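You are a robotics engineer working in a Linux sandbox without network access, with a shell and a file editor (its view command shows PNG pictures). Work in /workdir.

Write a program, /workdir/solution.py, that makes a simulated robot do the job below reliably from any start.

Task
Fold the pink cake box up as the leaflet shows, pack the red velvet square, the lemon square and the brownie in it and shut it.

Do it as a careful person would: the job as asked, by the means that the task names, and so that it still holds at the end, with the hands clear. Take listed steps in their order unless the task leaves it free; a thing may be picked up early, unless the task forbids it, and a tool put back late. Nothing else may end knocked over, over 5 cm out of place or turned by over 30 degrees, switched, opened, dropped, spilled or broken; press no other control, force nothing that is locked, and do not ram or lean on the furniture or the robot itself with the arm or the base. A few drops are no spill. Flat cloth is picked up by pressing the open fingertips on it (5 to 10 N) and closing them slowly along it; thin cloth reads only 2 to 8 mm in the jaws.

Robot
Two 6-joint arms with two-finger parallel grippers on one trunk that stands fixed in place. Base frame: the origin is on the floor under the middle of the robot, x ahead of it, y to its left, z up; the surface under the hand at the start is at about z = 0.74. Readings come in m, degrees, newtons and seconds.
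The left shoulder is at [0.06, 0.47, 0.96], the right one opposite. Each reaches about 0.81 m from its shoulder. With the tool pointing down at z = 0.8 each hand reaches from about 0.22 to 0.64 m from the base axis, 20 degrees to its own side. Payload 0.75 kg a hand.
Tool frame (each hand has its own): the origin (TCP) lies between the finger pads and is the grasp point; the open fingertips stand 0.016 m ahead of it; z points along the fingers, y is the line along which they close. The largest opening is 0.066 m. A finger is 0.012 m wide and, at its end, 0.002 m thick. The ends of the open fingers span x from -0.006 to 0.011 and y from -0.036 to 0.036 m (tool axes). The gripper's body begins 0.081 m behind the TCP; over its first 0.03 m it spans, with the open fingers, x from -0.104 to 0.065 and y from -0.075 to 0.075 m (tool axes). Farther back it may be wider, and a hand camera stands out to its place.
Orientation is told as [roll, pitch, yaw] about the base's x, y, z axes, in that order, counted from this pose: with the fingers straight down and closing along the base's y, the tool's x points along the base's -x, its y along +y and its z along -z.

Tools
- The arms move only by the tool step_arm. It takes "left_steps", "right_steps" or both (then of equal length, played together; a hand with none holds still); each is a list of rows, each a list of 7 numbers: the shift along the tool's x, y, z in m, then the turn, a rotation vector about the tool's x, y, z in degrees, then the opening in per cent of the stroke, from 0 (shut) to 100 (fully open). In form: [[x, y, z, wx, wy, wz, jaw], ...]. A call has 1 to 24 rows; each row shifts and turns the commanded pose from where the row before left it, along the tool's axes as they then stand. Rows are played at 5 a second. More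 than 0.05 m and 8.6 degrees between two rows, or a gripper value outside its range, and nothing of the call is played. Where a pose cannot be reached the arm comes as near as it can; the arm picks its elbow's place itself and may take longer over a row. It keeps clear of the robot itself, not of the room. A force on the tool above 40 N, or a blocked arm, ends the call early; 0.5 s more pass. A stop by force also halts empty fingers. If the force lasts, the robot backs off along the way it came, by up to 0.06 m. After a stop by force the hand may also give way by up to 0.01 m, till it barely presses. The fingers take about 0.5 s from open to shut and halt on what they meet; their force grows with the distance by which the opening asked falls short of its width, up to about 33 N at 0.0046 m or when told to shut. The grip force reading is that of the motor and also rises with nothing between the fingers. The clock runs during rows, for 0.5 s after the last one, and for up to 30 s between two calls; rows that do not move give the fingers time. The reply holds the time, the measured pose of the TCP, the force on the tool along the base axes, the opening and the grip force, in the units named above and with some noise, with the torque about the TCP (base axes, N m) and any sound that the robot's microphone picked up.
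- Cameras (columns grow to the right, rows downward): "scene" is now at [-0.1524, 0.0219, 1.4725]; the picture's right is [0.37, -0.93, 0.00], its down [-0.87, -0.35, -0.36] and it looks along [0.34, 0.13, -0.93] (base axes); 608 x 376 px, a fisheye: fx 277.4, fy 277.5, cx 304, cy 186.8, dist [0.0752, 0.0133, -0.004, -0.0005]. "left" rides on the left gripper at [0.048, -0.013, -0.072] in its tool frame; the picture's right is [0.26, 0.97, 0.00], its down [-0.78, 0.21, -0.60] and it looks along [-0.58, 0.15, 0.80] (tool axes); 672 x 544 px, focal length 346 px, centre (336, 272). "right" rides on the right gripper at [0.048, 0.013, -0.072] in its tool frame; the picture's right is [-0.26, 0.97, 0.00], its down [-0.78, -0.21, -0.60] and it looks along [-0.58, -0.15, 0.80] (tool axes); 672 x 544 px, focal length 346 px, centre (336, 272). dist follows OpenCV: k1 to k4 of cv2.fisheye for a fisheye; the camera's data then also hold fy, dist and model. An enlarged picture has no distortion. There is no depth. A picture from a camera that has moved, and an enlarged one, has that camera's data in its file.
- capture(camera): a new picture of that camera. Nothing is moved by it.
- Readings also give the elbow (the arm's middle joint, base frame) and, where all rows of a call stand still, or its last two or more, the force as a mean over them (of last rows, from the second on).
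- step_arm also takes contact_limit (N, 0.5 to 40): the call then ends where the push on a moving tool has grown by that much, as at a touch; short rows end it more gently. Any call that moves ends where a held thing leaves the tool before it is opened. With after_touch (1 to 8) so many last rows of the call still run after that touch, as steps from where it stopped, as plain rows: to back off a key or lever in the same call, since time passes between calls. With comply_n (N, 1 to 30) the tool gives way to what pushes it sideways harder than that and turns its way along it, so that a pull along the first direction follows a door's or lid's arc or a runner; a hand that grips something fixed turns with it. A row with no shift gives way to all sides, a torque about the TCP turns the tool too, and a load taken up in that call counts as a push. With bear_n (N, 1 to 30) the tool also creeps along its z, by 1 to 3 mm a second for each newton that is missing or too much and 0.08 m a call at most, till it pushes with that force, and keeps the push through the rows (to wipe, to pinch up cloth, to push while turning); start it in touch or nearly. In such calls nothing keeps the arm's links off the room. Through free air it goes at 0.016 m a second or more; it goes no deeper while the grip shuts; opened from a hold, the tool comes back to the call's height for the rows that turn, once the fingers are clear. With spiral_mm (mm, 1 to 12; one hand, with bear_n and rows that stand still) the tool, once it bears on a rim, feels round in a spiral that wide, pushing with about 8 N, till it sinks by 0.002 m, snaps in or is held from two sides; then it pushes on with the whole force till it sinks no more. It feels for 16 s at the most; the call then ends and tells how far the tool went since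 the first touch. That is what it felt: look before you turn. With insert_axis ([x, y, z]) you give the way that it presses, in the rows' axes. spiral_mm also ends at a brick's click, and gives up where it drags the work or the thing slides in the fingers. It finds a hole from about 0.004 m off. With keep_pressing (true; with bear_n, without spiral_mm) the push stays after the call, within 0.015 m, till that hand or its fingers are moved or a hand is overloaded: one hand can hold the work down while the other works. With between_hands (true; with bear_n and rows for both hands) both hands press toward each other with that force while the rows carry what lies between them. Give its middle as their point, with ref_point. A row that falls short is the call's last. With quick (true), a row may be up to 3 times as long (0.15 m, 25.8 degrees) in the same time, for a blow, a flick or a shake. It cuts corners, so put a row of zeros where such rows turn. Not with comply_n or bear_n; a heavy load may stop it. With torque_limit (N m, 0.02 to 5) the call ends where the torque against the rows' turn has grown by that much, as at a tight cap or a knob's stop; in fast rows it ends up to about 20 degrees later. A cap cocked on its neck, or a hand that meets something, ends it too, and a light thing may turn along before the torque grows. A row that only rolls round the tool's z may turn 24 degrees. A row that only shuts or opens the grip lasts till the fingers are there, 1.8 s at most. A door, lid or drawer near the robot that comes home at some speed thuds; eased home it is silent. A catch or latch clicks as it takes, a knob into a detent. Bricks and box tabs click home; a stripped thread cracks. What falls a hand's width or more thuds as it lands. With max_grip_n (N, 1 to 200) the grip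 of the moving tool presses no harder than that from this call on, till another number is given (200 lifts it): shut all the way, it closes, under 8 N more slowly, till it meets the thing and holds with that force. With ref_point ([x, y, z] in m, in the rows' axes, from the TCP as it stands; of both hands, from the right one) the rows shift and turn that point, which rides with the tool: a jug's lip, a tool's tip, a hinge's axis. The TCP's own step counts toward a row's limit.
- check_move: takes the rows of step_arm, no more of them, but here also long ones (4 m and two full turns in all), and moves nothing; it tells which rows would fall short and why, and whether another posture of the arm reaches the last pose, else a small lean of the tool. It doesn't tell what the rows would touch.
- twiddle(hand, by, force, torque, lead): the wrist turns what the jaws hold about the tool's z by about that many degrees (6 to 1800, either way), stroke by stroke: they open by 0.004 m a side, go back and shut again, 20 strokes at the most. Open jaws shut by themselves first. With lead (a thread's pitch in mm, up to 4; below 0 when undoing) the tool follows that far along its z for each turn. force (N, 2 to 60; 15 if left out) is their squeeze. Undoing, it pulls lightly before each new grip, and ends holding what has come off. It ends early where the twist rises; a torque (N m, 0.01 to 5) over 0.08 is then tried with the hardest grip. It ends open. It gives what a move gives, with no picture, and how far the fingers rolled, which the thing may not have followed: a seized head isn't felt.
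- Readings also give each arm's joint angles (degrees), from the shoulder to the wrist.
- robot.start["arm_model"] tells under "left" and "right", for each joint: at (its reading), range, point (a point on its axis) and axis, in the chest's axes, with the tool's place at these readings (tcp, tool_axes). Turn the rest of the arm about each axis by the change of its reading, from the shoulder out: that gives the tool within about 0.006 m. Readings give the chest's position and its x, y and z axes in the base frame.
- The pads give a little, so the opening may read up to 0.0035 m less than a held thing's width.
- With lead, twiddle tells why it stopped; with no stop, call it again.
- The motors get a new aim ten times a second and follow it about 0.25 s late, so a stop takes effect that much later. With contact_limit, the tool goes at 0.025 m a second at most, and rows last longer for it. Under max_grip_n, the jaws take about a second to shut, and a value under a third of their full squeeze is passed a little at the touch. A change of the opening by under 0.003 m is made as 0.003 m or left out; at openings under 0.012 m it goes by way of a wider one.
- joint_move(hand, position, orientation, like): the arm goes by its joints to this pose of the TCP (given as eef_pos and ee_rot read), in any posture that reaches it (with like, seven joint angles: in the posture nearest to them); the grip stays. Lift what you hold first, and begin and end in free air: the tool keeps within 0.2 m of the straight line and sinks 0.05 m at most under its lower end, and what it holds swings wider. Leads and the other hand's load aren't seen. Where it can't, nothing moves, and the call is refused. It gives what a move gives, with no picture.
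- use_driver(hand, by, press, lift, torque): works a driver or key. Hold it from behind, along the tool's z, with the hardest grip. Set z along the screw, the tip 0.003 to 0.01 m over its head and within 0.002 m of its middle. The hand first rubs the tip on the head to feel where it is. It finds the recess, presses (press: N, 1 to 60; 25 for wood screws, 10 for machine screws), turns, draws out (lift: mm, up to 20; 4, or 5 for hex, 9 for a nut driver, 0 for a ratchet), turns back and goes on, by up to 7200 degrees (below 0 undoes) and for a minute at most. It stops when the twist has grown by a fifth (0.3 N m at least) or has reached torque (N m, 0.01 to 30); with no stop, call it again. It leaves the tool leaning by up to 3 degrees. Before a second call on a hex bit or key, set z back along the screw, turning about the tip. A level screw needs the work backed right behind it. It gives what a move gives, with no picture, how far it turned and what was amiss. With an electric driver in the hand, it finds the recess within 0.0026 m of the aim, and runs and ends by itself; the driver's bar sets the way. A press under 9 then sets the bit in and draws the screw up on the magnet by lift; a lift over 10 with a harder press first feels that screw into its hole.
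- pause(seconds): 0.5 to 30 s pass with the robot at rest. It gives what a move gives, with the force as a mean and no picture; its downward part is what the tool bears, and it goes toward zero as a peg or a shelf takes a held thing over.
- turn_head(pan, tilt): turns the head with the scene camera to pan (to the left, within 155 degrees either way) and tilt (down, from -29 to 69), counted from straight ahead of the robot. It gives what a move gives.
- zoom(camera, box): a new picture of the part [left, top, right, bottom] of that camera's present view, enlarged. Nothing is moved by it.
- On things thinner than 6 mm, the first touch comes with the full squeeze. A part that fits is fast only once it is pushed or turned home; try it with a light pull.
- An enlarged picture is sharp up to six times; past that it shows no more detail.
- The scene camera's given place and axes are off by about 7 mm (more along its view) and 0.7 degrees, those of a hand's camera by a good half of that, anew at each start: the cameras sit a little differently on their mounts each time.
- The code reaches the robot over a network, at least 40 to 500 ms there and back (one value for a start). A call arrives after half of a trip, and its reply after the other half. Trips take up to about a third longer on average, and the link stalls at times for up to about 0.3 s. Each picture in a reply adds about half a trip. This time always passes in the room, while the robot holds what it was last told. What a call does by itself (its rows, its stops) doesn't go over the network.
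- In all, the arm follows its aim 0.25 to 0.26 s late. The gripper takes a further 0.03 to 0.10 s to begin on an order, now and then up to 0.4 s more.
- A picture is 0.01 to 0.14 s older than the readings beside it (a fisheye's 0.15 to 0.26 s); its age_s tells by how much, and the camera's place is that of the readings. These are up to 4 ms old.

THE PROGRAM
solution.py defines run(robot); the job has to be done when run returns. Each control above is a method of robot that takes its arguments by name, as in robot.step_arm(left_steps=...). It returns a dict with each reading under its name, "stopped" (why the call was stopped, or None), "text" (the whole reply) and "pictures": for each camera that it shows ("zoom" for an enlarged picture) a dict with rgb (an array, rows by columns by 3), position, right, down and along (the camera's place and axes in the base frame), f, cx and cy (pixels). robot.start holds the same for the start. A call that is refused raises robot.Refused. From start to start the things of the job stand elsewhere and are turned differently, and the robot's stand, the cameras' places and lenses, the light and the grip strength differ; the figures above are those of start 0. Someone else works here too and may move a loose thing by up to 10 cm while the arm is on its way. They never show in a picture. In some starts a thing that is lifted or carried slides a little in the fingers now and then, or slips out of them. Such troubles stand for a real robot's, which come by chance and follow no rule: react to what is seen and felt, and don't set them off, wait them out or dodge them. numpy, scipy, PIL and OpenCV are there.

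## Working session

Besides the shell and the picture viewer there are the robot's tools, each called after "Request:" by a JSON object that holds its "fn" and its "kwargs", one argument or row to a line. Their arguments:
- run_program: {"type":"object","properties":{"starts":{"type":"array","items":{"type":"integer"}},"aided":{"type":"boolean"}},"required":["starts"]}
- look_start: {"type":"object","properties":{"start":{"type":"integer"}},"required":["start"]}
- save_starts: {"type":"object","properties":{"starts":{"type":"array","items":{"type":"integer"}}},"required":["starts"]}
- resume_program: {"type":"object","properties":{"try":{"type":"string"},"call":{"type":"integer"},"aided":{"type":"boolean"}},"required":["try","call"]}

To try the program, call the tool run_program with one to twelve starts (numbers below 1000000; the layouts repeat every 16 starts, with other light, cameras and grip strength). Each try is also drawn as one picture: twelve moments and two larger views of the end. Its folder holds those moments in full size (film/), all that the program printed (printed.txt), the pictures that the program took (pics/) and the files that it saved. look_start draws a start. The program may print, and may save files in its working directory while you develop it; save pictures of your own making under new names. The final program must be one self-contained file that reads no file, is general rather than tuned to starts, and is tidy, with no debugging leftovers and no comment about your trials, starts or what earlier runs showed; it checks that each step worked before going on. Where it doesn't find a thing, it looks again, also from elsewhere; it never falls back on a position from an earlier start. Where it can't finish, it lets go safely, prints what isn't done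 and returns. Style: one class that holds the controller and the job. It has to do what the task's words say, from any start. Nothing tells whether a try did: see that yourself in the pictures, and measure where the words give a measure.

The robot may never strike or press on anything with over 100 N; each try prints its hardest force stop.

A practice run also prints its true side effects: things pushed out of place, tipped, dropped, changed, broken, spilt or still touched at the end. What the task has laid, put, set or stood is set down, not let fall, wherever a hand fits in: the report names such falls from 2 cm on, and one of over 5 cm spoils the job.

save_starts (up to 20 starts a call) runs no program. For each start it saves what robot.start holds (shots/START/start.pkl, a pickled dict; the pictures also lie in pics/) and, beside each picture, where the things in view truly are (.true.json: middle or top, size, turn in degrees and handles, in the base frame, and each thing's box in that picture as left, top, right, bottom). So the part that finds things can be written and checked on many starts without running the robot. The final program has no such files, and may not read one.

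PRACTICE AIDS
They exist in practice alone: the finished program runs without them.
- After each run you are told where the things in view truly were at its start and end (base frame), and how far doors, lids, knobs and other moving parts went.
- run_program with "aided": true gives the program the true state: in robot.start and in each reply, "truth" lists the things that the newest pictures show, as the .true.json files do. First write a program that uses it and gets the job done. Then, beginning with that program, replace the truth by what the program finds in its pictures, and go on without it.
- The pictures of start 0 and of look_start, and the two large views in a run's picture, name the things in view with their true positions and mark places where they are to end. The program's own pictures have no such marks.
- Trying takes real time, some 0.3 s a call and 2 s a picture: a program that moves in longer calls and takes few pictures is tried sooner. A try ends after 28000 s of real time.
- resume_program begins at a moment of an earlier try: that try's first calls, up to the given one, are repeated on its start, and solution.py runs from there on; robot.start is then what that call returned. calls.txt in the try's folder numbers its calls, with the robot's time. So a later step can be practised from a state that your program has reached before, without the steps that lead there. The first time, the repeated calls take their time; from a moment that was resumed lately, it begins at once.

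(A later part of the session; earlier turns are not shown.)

```bash
cd /workdir; wc -l src/p*.py; cat b.sh
```

```text
  380 src/p1_head.py
  288 src/p2_arm.py
  263 src/p3_eyes.py
  486 src/p4_fold.py
  217 src/p5_cakes.py
  171 src/p6_job.py
 1805 total
#!/bin/bash
# b.sh 'python lines of run(robot)': dev build; no argument: clean build
cd /workdir; cat src/p*.py > clean.py; python3 -m py_compile clean.py || exit 1
if [ -z "$1" ]; then cp clean.py solution.py; else (cat clean.py d2/hook.py; [ -f d2/extra.py ] && cat d2/extra.py; echo "def run(robot):"; echo "$1" | sed 's/^/    /') > solution.py; python3 -m py_compile solution.py; fi
```

```bash
cd /workdir; cat src/p4_fold.py
```

```text
    # ------------------------------------------------------------------ ways of handling the card

    def expect(self, changes):
        """Note the hinge angles that the next look should find if the step works."""
        self.expected.update(changes)

    def pinch(self, name, at, R, angles, lead=0., force=ZERO, moment=0., jaw=0.):
        """The waypoint that holds a panel at a place of the flat blank, turned ahead of it by `lead`."""
        Q, t = panel_poses({**self.angle, **angles})[name]
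        axis = Q @ PANELS[name].axis
        return Way(Q @ [*at, CARD / 2] + t, turn(axis, lead) @ Q @ R, jaw, np.array(force, float), axis * moment)

    def take_hold(self, hands, way, height, grip):
        """Come along the open fingers to the waypoint and pinch there."""
        plans = dict(self.each(hands, way))
        self.fly(hands, lambda hand: drawn_back(plans[hand], 38), height)
        self.go(hands, lambda hand: [plans[hand]], step=10, hold=1)
        self.settle(hands, rounds=2)
        self.set_jaws(hands, 0, 5, max_grip_n=grip)

    def pin_floor(self, hand, u=2, v=52, lean=-16):
        """Hold the floor down with both fingertips; return the call that takes the hand away again."""
        jaw = 26 if hand in self.locked else STROKE

        def way(z, v=v, force=0):
            R = leaning(lean, 0, x=U + .6 * V * (v > 200))
            return Way(np.array([u - z / 4, v, z]), R, jaw, -force * UP)

        self.fly(hand, way(85, 230), 90)
        self.go(hand, [way(85), way(14)], step=20, hold=1)
        self.settle(hand, 2)
        self.go(hand, [way(3.5), way(3.5, force=16)], step=4, hold=2)
        return lambda: self.go(hand, [way(4), way(20), way(85), way(85, 230)], step=20)

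    def feel_table(self, hand):
        """Touch the table from 6 mm above it; return by how much it is higher than reckoned."""
        self.settle(hand, 2)
        here = self.aim(hand)
        self.go(hand, [here._replace(p=here.p - 9 * UP, force=-2 * UP)], step=2, hold=2)
        height = self.reached(hand).p[2] - here.p[2] + 6
        self.go(hand, [here._replace(p=here.p + height * UP)], step=3)
        return height

    def carry_box(self, way):
        """Take both hands, each at way(hand, heading of the box), and the box with them to the work place."""
        gap = WORK_PLACE - self.box
        count = int((np.hypot(*gap[:2]) * 1000 + abs(gap[2]) * 140) / 5) + 1
        places = [self.box + gap * (k + 1) / count for k in range(count)]
        self.box = WORK_PLACE.copy()
        self.play({hand: self.line(hand, [self.to_base(hand, way(hand, place[2]), place) for place in places], 25, 8)
                   for hand in BOTH}, 2)
        lag = {hand: self.aim(hand).p - self.reached(hand).p for hand in BOTH}

        def beyond(hand):
            goal = way(hand, 0)
            return [goal._replace(p=goal.p + [lag[hand][0], (lag[hand][1] - lag[OTHER[hand]][1]) / 2, 0])]

        self.go(BOTH, beyond, step=3, hold=2)

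    def straddle(self, hands, edge, out, R, span, press):
        """Set one finger against a panel's edge and let the other bear behind its crease.

        Return the call that rolls hands about the bearing finger. Each of its stages gives the roll, the
        opening (None to squeeze), the moment on the crease, the share of the press and the height.
        """
        hinge = np.cross(out, UP)
        edge = np.array([*edge, 4.9 * abs(R[2, 0])])
        level = -np.degrees(CARD / span)
        bearing = -press * (UP + out / 6)

        def beyond_edge(hand, finger):
            now = self.reached(hand)
            return (now.p - edge) @ out + finger * abs(now.R[:, 1] @ out) * self.opening(hand) / 2

        def nudge(gap, z, roll=-6, share=0.):
            Q = turn(hinge, roll)
            half = Q @ out * span / 2
            return Way(edge + z * UP + out * gap - half, Q @ R, span,
                       bearing * share, np.cross(half, .8 * press * share * UP) / 1000)

        def rolled(hand, roll, jaw=None, moment=0., share=1., z=0):
            Q = turn(hinge, roll + level)
            half = Q @ out * (jaw or self.opening(hand)) / 2
            return Way(edge + out * heel[hand] + (CARD + z + 2 * sind(roll)) * UP + half, Q @ R, jaw or span - 17,
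                       bearing * share, np.cross(half, press * share * UP) / 1000 + moment * hinge)

        def roll(hands, stages, ang=2, **options):
            self.go(hands, lambda hand: [rolled(hand, *stage) for stage in stages], step=10, ang=ang, **options)
            return all(self.opening(hand) > span - 13 for hand in heel)

        self.fly(hands, nudge(6, 7), 85)
        self.settle(hands, .8)
        self.go(hands, [nudge(6, 0), nudge(-3, 0)], step=2, hold=1)
        self.go(hands, lambda hand: [nudge(beyond_edge(hand, 1), 0, level, k) for k in (.2, 1)], ang=2, hold=2)
        heel = {hand: beyond_edge(hand, -1) for hand, _ in self.each(hands, None)}
        return roll

    def prise(self, hands, edge, out, R, span, top, moment):
        """Lift a flat panel by squeezing its edge. That hold is slight, so two hands take a deeper one in turn."""
        roll = self.straddle(hands, edge, out, R, span, 16)
        holding, at, share = roll(hands, [(0,)], hold=4, max_grip_n=8), 0, 1
        if hands == BOTH:
            share = .8
            holding = holding and roll(hands, [(7, None, moment / 2)])
            for hand in BOTH:
                holding = holding and roll(hand, [(7, STROKE), (0, STROKE)], hold=1)
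                holding = holding and roll(hand, [(0, None, moment / 2)], hold=3)
        while holding and at < top:
            at += 8
            holding = roll(hands, [(at, None, moment * min(1, at / 15), np.interp(at, [16, 40], [share, .5]))],
                           max_grip_n=min(7 + at / 4, 12))
        roll(hands, [(.7 * at, None, 0, .4), (.4 * at, None, 0, .3),
                     (.4 * at, span, 0, 0, 1), (.3 * at, STROKE, 0, 0, 4), (.2 * at, STROKE, 0, 0, 70)], 3)

    # ------------------------------------------------------------------ the leaflet's steps

    def slide_blank(self):
        """Slide the blank to the work place under the fingertips of both hands."""
        spot = (70, 95, 2) if self.angle['back'] < 20 else (0, 142, 2)

        def way(hand, heading=self.box[2], force=8):
            R = expm(-SIDE[hand] * heading * UP) @ leaning(0, 16, x=-U)
            return touching(spot, R, -UP, force=-force * UP)

        self.fly(BOTH, lambda hand: drawn_back(way(hand), 14), 100)
        self.settle(BOTH, 2)
        self.go(BOTH, lambda hand: [way(hand, force=0), way(hand)], step=4, hold=2)
        self.carry_box(way)
        self.rise(BOTH, 25)

    def shift_box(self):
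        """Move the standing box by its side walls."""
        def way(z, jaw):
            return Way(np.array([0, 104.5, z]), leaning(-12, 4, x=-U), jaw)

        self.take_hold(BOTH, way(42, 33), 90, 15)
        self.go(BOTH, [way(45, 0)])
        self.carry_box(lambda *_: way(45, 0))
        self.go(BOTH, [way(42, 0)], hold=1)
        self.let_go(BOTH, 33, 50)

    def prise_front(self):
        self.expect({'front': 21})
        self.prise(BOTH, (-102, 90), -U, leaning(0, 20, y=U), 63, 48, .2)

    def squeeze_front(self):
        """Fold the raised front wall far over by shutting the jaws on it."""
        now = self.angle['front']
        self.expect({'front': 68})
        roll = self.straddle(BOTH, (-44 - 58 * cosd(now), 90), -U, leaning(0, 20, y=U), 58 * cosd(now) + 9, 9)
        stages = [(a, 1 + 58 * cosd(now + (90 - now) * k), .2, min(1, 1.4 - .7 * k))
                  for a, k in zip((6, 14, 22, 28, 32, 34, 35, 36), (0, .15, .35, .55, .75, .87, .94, 1))]
        for part, hold in ((stages[:4], 0), (stages[4:5], 1), (stages[5:], 3)):
            roll(BOTH, part, hold=hold, max_grip_n=20)
            if max(map(self.opening, BOTH)) > part[-1][1] + 15:
                raise Trouble('the front wall does not give')
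        roll(BOTH, [(24, 6, 0, .6), (12, 20, 0, .4), (4, 40, 0, 0, 2), (0, 50, 0, 0, 70)], 4)

    def prise_wing(self):
        now = self.angle['right wing']
        self.expect({'right wing': now + 8})
        self.prise('right', (151, 97.2 + 47.8 * cosd(now)), V, leaning(-37, 0, y=V), 55, 32, .15)

    def roll_back(self):
        """Take the lid by its right wing and swing it, and the back wall with it, far over the floor."""
        top = 148
        self.expect({'back': 78, 'right wing': 10, 'front': self.angle['front']})

        def way(a, load=1.):
            skew = np.interp(a, [10, 60, 110, 150], [8, 32, 32, 22])
            force = [np.interp(a, [5, 20, 60, 75, 90, 105, 125, 150], f) * load for f in (
                [0, -1.5, -4.5, -4.5, -3.5, -2, -1, 0], [0] * 8, [0, 4, 0, -5, -11, -12, -10, -8])]
            angles = {'back': a, 'lid': np.interp(a, [0, 20, 110, 150], [0, 5, 6, 12]) * load,
                      'left wing': np.interp(a, [10, 30, 60, 90, 150], [53, 42, 28, 12, -30])}
            return self.pinch('left wing', (140, 119), frame((-sind(skew), -cosd(skew), 0), UP), angles, force=force)

        def scoop(u, v, z):
            return touching((u, v, z), leaning(0, 46, y=UP), -UP, 46)

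        unpin = self.pin_floor('left', -2, -10, -20)
        self.fly('right', scoop(150, 156, 5), 70)
        self.settle('right', .8)
        self.go('right', [scoop(150, 149, 3.5), scoop(150, 138, 3.5), scoop(148, 130, 10), scoop(144, 124, 20),
                          scoop(142, 116, 20)], step=3)
        self.go('right', [way(10, 0)], step=3, hold=5, max_grip_n=20)
        self.go('right', [way(a) for a in (15, *range(20, 91, 10))], step=8, ang=4, hold=1)
        unpin()
        self.go('right', [way(a) for a in np.linspace(98, top, 8)], step=8, ang=4, hold=1)
        self.go('right', [way(a, max(.15, (a - 95) / (top - 95))) for a in np.linspace(top - 8, 96, 7)], step=8, ang=4)
        self.let_go('right', STROKE, 80)

    def sweep_ear(self, hand, wall):
        """Sweep an ear inward with the shut fingertips."""
        g, leans = (-1, [6, 6, 10]) if wall == 'front' else (1, [12, 0, -8])
        self.expect({f'{hand} {wall} ear': 70, wall: self.angle[wall]})

        def way(a, r=29, gap=0, force=0.):
            Q, t = panel_poses({wall: self.angle[wall] + 6 * cosd(a) * (gap == 0)})[wall]
            normal = Q @ [0, -sind(a), cosd(a)]
            p = Q @ [62 * g, 105 + r * cosd(a), CARD / 2 + r * sind(a)] + t - normal * (CARD / 2 + gap)
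            R = leaning(np.interp(a, [0, 70, 150], leans), 42, x=-U)
            return touching(p, R, normal * [1, 1, 0], force=normal * force)

        self.fly(hand, way(0, 56, 20), 70)
        self.go(hand, [way(0, 29, 16)], step=10)
        self.go(hand, [way(a, force=2.5 * min(1, a / 15)) for a in range(0, 136, 15)], step=5, hold=1)
        self.go(hand, [way(a) for a in (120, 105, 90, 75)] + [way(65, 29, 8), way(65, 45, 45)], step=8)

    def fold_ears(self, hand):
        unpin = self.pin_floor(OTHER[hand])
        for wall in ('front', 'back'):
            if self.angle[f'{hand} {wall} ear'] < EAR_IN:
                self.sweep_ear(hand, wall)
        unpin()

    def side_edge(self, hand):
        """Where the free edge of a side's inner wall is."""
        return side_point(*(self.angle[f'{hand} {part}'] for part in ('outer', 'top', 'inner')), 54.6)[0]

    def prise_side(self, hand):
        self.expect({hand + ' inner': self.angle[hand + ' inner'] + 9, hand + ' outer': 0})
        self.prise(hand, (-22, self.side_edge(hand)[1]), V, leaning(-16, 0, y=V), 59, 32, .2)

    def lift_side(self, hand):
        """Scoop a side up from below with one finger, so that it stays part way up."""
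        self.expect({hand + ' outer': 29, hand + ' inner': 12})

        def way(v, z, lean=38, force=ZERO):
            return touching((-20, v, z), leaning(3, lean, x=-U), -UP, STROKE, force)

        def swung(a):
            r = np.interp(a, [10, 40], [109, 102])
            return way(108 + r * cosd(a), r * sind(a), np.interp(a, [0, 30, 80], [38, 44, 34]),
                       (0, -2 * sind(a), 2 * cosd(a)))

        unpin = self.pin_floor(OTHER[hand])
        self.fly(hand, way(238, 6), 70)
        table = self.feel_table(hand)
        self.go(hand, [way(235, table + 2)], step=3)
        self.settle(hand, .7)
        self.go(hand, [way(230, table + 2), way(224, table + 2.5, force=-V), way(222, table + 8, force=UP - 2 * V),
                       way(218, 18, force=2 * UP - 2 * V)], step=3, hold=1)
        if self.reached(hand).p[1] > self.aim(hand).p[1] + 4:
            raise Trouble('the finger did not get under the side wall')
        self.go(hand, [swung(a) for a in range(14, 75, 6)], step=6, hold=1)
        self.go(hand, [way(108 + 102 * cosd(a), 102 * sind(a)) for a in (60, 45, 30)] + [way(250, 70)], step=15)
        unpin()

    def roll_side(self, hand):
        """Stand the outer wall up, roll the inner wall over the ears and squeeze the two together."""
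        outer, top, inner = (self.angle[f'{hand} {part}'] for part in ('outer', 'top', 'inner'))
        self.expect({hand + ' outer': 90, hand + ' top': 88, hand + ' inner': 92, 'front': self.angle['front']})

        def way(outer, top, inner, r, force=3, gap=0, lean=None):
            """One finger on the inner wall; once that has turned over, the other backs the outer wall."""
            p, normal = side_point(outer, top, inner, r, gap)
            bend = outer + top + inner
            if lean is None:
                lean = min(np.interp(bend, [100, 180, 220], [36, 26, 10]) + max(0, 80 - outer) * (bend > 125), 42)
            R = leaning(np.interp(bend, [165, 235], [0, -27]), lean, x=-U)
            outward = np.array([0, sind(outer), -cosd(outer)])
            slack = np.interp(bend, [120, 180, 270], [12, 4, 1.4]) + gap
            rim = (108 * V + 58 * np.cross(U, outward) + slack * outward - p) @ R
            jaw = max(((108 * V - p) @ outward + slack) / (R[:, 1] @ outward), (rim[1] + .1 * rim[2]) * (lean < 0))
            jaw = np.clip(jaw, 0, STROKE) * (bend > 125)
            return Way(p + R[:, 1] * (jaw / 2 + np.interp(bend, [140, 220], [2.2, 0])), R, jaw, normal * force)

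        def squeeze(top, inner, lean):
            return way(90, top, inner, 47, 0, 0, lean)._replace(jaw=0)

        if top + inner < 70:
            # A push close to the creases, against the ears' spring, breaks the top one; else the inner takes all.
            stages = [(outer, top, inner, 68, 0, 14), (outer, top, inner, 42, 0, 12), (outer, top, inner, 42, 0, 1),
                      (outer + 10, top + 4, inner + 3, 40, 1), (max(55, outer + 10), 5, 18, 30, 2), (70, 4, 16, 14, 2),
                      (82, 3, 16, 4, 2), (97, 6, 22, 4, 3), (102, 12, 32, 6, 4), (102, 28, 36, 7, 5),
                      (98, 48, 36, 10, 5), (90, 62, 36, 30, 3)]
        else:
            half = (top + inner) / 2
            stages = [(outer, half, half, 46, 0, 14), (outer, half, half, 46, 0, 4),
                      ((outer + 85) / 2, half, half, 47, 1)]
        self.clicked[hand], self.pressed[hand] = False, 0
        unpin = self.pin_floor(OTHER[hand])
        self.fly(hand, way(*stages[0]), 90)
        self.go(hand, [way(*stage) for stage in stages[1:] + [(88, 78, 38, 46)]], step=6, hold=1)
        unpin()
        # With the wrist leaning inward, the closing jaws also lift the tab over the floor.
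        self.go(hand, [way(88, 92, 42, 47), way(88, 100, 46, 47, 1, 0, 0), way(90, 102, 54, 47, 0, 0, -13)],
                step=4, ang=3)
        self.go(hand, [squeeze(84, 82, -13)], step=3, hold=5, max_grip_n=200)
        self.go(hand, [squeeze(72, 108, -2)], step=3, ang=2, hold=2)
        home = squeeze(90, 90, -2)
        for grip, force in ((10, 14), (17, 22), (24, 28)):
            self.go(hand, [home._replace(p=home.p - 2 * UP, force=-force * UP)], step=2, hold=4, max_grip_n=grip)
            if self.clicked[hand]:
                break
        self.go(hand, [home], hold=1)
        # A wall that isn't locked springs open between the fingers and would lift the box with them.
        unpin = None if self.clicked[hand] else self.pin_floor(OTHER[hand])
        self.set_jaws(hand, 40, 3)
        self.rise(hand, 100)
        if unpin:
            unpin()

    def seat_tab(self, hand):
        """Press on a side wall's top until its tab clicks into the slot."""
        def way(z, force=0):
            return Way(np.array([0., 101, z]), leaning(-10, 0, x=V), 0, -force * UP)

        self.expect({hand + ' outer': 90})
        self.pressed[hand] += 1
        self.fly(hand, way(75), 90)
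        self.settle(hand)
        self.go(hand, [way(67), way(62, 10)], step=2, hold=2)
        for force in (16, 22, 27, 31):
            if not self.clicked[hand]:
                self.go(hand, [way(60, force)], hold=3)
        self.go(hand, [way(62), way(90)], step=10)

    def stand_front(self):
        """Bring the front wall upright, where the ears' friction keeps it."""
        # The hand leans less than the wall does, to stay clear of the robot's platform.
        now = np.clip(64, self.angle['front'], self.angle['front'] + 14)
        self.expect({'front': 90})

        def way(a, *load, **jaw):
            return self.pinch('front', (-77, 30), frame((cosd(12), -sind(12), 0), UP), {'front': a}, *load, **jaw)

        self.take_hold('left', way(now, 8, jaw=50), 110, 200)
        self.go('left', [way(now + 5, 5, -5 * UP, .1), way(max(80, now + 5), 7, -10 * UP, .3),
                         way(88, 8, -10 * UP, .35)], step=5, ang=3, hold=2)
        self.go('left', [way(85, 0, -3 * UP)])
        self.let_go('left', 20, 50)

    def flap_pinch(self, a, load=0., jaw=0, skew=59, **angles):
        return self.pinch('flap', (221, 67), frame((-cosd(skew), -sind(skew), 0), UP), {'flap': a, **angles},
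                          6 * load, (.3, 0, -3.3) if load else ZERO, .18 * load, jaw)

    def fold_flap(self):
        """Bend the tuck flap over with both hands; it is left springy, which later holds the lid shut."""
        now, top, rest, way = self.angle['flap'], min(118, 187 - self.angle['back']), 65, self.flap_pinch
        self.expect({'flap': 61, 'back': self.angle['back']})
        self.take_hold(BOTH, way(now, jaw=40), 150, 30)
        self.go(BOTH, [way(a, min(1, (a - now) / 20)) for a in np.linspace(now + 6, top, 15)], step=8, ang=4, hold=1)
        self.go(BOTH, [way(rest + k * (top - rest), k) for k in (.75, .5, .25, .01)], step=8, ang=4)
        self.let_go(BOTH, 28, 60)

    def wing_pinch(self, a, load=0., jaw=0, **angles):
        return self.pinch('left wing', (146, 126), frame((-cosd(44), -sind(44), 0), -UP), {'left wing': a, **angles},
                          5 * load, (-1, 0, -3) if load else ZERO, .15 * load, jaw)

    def hold_wings(self, hands):
        self.take_hold(hands, lambda hand: self.wing_pinch(self.angle[hand + ' wing'], jaw=40), 130, 25)

    def fold_wings(self):
        """Bend both wings past square, one after the other, while the other hand steadies the lid."""
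        top, rest, way = 104, 56, self.wing_pinch
        self.expect({'left wing': 54, 'right wing': 54, 'back': self.angle['back']})
        self.hold_wings(BOTH)
        self.go(BOTH, lambda hand: [way(a, 1) for a in np.linspace(self.angle[hand + ' wing'], rest, 5)[1:]],
                step=8, ang=4, hold=1)
        for hand in BOTH:
            self.go(hand, [way(a, 1) for a in np.linspace(rest + 8, top, 5)], step=8, ang=4, hold=1)
            self.go(hand, [way(rest + k * (top - rest), k) for k in (.75, .5, .25, .01)], step=8, ang=4)
        self.let_go(BOTH, 15, 60)

    def square_wing(self, hand):
        """Squeeze a wing flat on the lid. It springs back to a little past square, and so clears the side wall."""
        now = self.angle[hand + ' wing']
        self.expect({hand + ' wing': 100})
        Q, t = panel_poses(self.angle)['lid']

        def on_lid(v, front, back, force=ZERO):
            """One finger so far in front of the lid's outer face and the other so far behind it."""
            return Way(Q @ [149, v, (front - back) / 2] + t, Q @ frame((-sind(14), -cosd(14), 0), UP),
                       front + back, force)

        def sweep(a, gap=0., push=0.):
            normal = np.array([0, -sind(a), cosd(a)])
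            _, v, height = [0, 97.2 + 36 * cosd(a), CARD / 2 + 36 * sind(a)] - normal * (CARD / 2 + gap)
            return on_lid(v, height, np.interp(a, [80, 100, 125, 160], [14, 10, 4, 0]), normal * V * push)

        self.hold_wings(OTHER[hand])
        self.fly(hand, drawn_back(sweep(now, 1), 25), 130)
        self.go(hand, [drawn_back(sweep(now, 1), 3)], step=8)
        self.settle(hand, rounds=2)
        self.go(hand, [sweep(a, 0, min(2.5, (a - now) / 12)) for a in np.linspace(now + 8, 160, 11)]
                + [on_lid(61, 4, -4)], step=6, hold=6, max_grip_n=200)
        self.go(hand, [on_lid(63, 23, 3), on_lid(68, 58, 8)], step=4, hold=2)
        self.go(hand, [on_lid(135, 58, 8)], step=15)
        self.let_go(OTHER[hand], 15, 60)

    def stand_back(self):
        """Take the box to the work place by the lid's wings, press it down there and bring its back wall upright."""
        now = self.angle['back']
        self.expect({'back': 89})

        def way(hand, share=0., lid=0, force=ZERO):
            pinch = self.wing_pinch(self.angle[hand + ' wing'], back=now + share * (90 - now), lid=lid)
            return pinch._replace(force=force)

        self.hold_wings(BOTH)
        if self.strayed(12, 4):
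            self.carry_box(lambda hand, _: way(hand))
        self.go(BOTH, lambda hand: [way(hand, *stage) for stage in (
            (0, 0, -5 * UP), (.3, 6, -U - 6 * UP), (.65, 9, -U - 6 * UP), (1, 10, -U - 7 * UP), (1, 10, -U - 7 * UP),
            (.95, 2, -2 * UP))], step=6, hold=1)
        self.let_go(BOTH, 15, 60)

    def shut_lid(self):
        """Straddle the lid's front crease, curl the flap in and steer it down behind the front wall."""
        start = self.angle['back'] + self.angle['lid'] - 90
        self.expect({'lid': 85, 'flap': 95})

        def along(a):
            return np.array([-sind(a), 0, cosd(a)])

        def on_lid(lid, r, gap):
            return np.array([44, 68, 59.4]) + (84.2 - r) * along(lid) + gap * along(lid - 90)

        def way(outer, inner, force, lean=29):
            du, _, dz = inner - outer
            R = turn(V, -np.degrees(np.arctan2(dz, du))) @ leaning(0, lean, y=U)
            return Way((outer + inner) / 2 - 4.9 * R[:, 0], R, np.hypot(du, dz), -force * UP)

        def steer(lid, flap, r, force, gap=CARD / 2, over=CARD / 2):
            """One finger on the flap and the other on the lid, r mm from the crease between them."""
            lean = 29 if force else 38
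            lid += start * max(0, 30 - lid) / 30
            outer = on_lid(lid, 0, 0) + 26 * along(lid + flap) + over * along(lid + flap - 90)
            return way(outer, on_lid(lid, r, gap), force, lean)

        def push(lid, force, gap=CARD / 2):
            return way(on_lid(lid, 35, gap) - 64 * U, on_lid(lid, 35, gap), force)

        self.fly(BOTH, steer(0, 56, -4, 0, 18, 15), 190)
        self.settle(BOTH, rounds=2)
        # The flap is curled while the lid is still upright, so that the push goes down through the box.
        self.go(BOTH, [steer(0, 58, 15, 0, 10), steer(6, 76, 30, 1, 7), steer(11, 90, 38, 2, 5),
                       steer(16, 103, 38, 3, 3), steer(22, 112, 36, 4), steer(28, 112, 35, 5)],
                step=5, hold=2, max_grip_n=200)
        self.go(BOTH, [steer(lid, 112, 35, 6) for lid in (36, 46, 54, 60, 65)], step=5, hold=2)
        self.go(BOTH, [push(69, 6), push(80, 7), push(90, 9)], step=4, hold=2)
        self.go(BOTH, [push(90, 0, gap) for gap in (CARD / 2, 15, 60)], step=6)

    def reopen_lid(self):
        """The flap has missed the box: hold the left wall down, and bend the lid far back by the flap."""
        lid, flap = self.angle['lid'], self.angle['flap']
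        self.expect({'lid': 0, 'flap': 60, 'back': 86})

        def on_wall(z, force=0):
            return touching((-8, 106, z), leaning(0, 25, y=U), -UP, 54, -force * UP)

        def lifted(lid, flap, load=0., jaw=0):
            return self.flap_pinch(flap, load / 2, jaw, 92, lid=lid)._replace(force=2 * load * U)

        self.fly('left', drawn_back(on_wall(62), 15), 150)
        self.settle('left')
        self.go('left', [on_wall(62), on_wall(61, 16)], step=4, hold=2)
        self.take_hold('right', lifted(lid, flap, jaw=30), 150, 30)
        self.go('right', [lifted(*stage) for stage in np.linspace((lid, flap, 0), (-30, 85, 1), 12)],
                step=6, ang=4, hold=10)
        self.go('right', [lifted(-15, 72), lifted(0, 62)], step=6, ang=4)
        self.let_go('right', 15, 60)
        self.let_go('left', 54, 60)

    def press_walls(self):
        """Press the tops of both side walls level."""
        def way(z, force=0):
            return touching((-4, 101.5, z), leaning(0, 25, y=U), -UP, 40, -force * UP)

        self.expect({'lid': 90})
        self.fly(BOTH, drawn_back(way(62), 15), 100)
        self.settle(BOTH)
        self.go(BOTH, [way(62), way(61, 16)], step=4, hold=3)
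        self.go(BOTH, [way(62), way(90)], step=6)

    def press_lid(self):
        def way(z, force=0):
            return touching((-26, 55, z), leaning(0, 16, x=-U), -UP, 0, -force * UP)

        self.expect({'lid': 90})
        self.fly(BOTH, way(95), 115)
        self.settle(BOTH, rounds=2)
        self.go(BOTH, [way(72), way(58, 5), way(57, 9)], step=3, hold=3)
        self.go(BOTH, [way(60, 1), way(70), way(100)], step=5)
```

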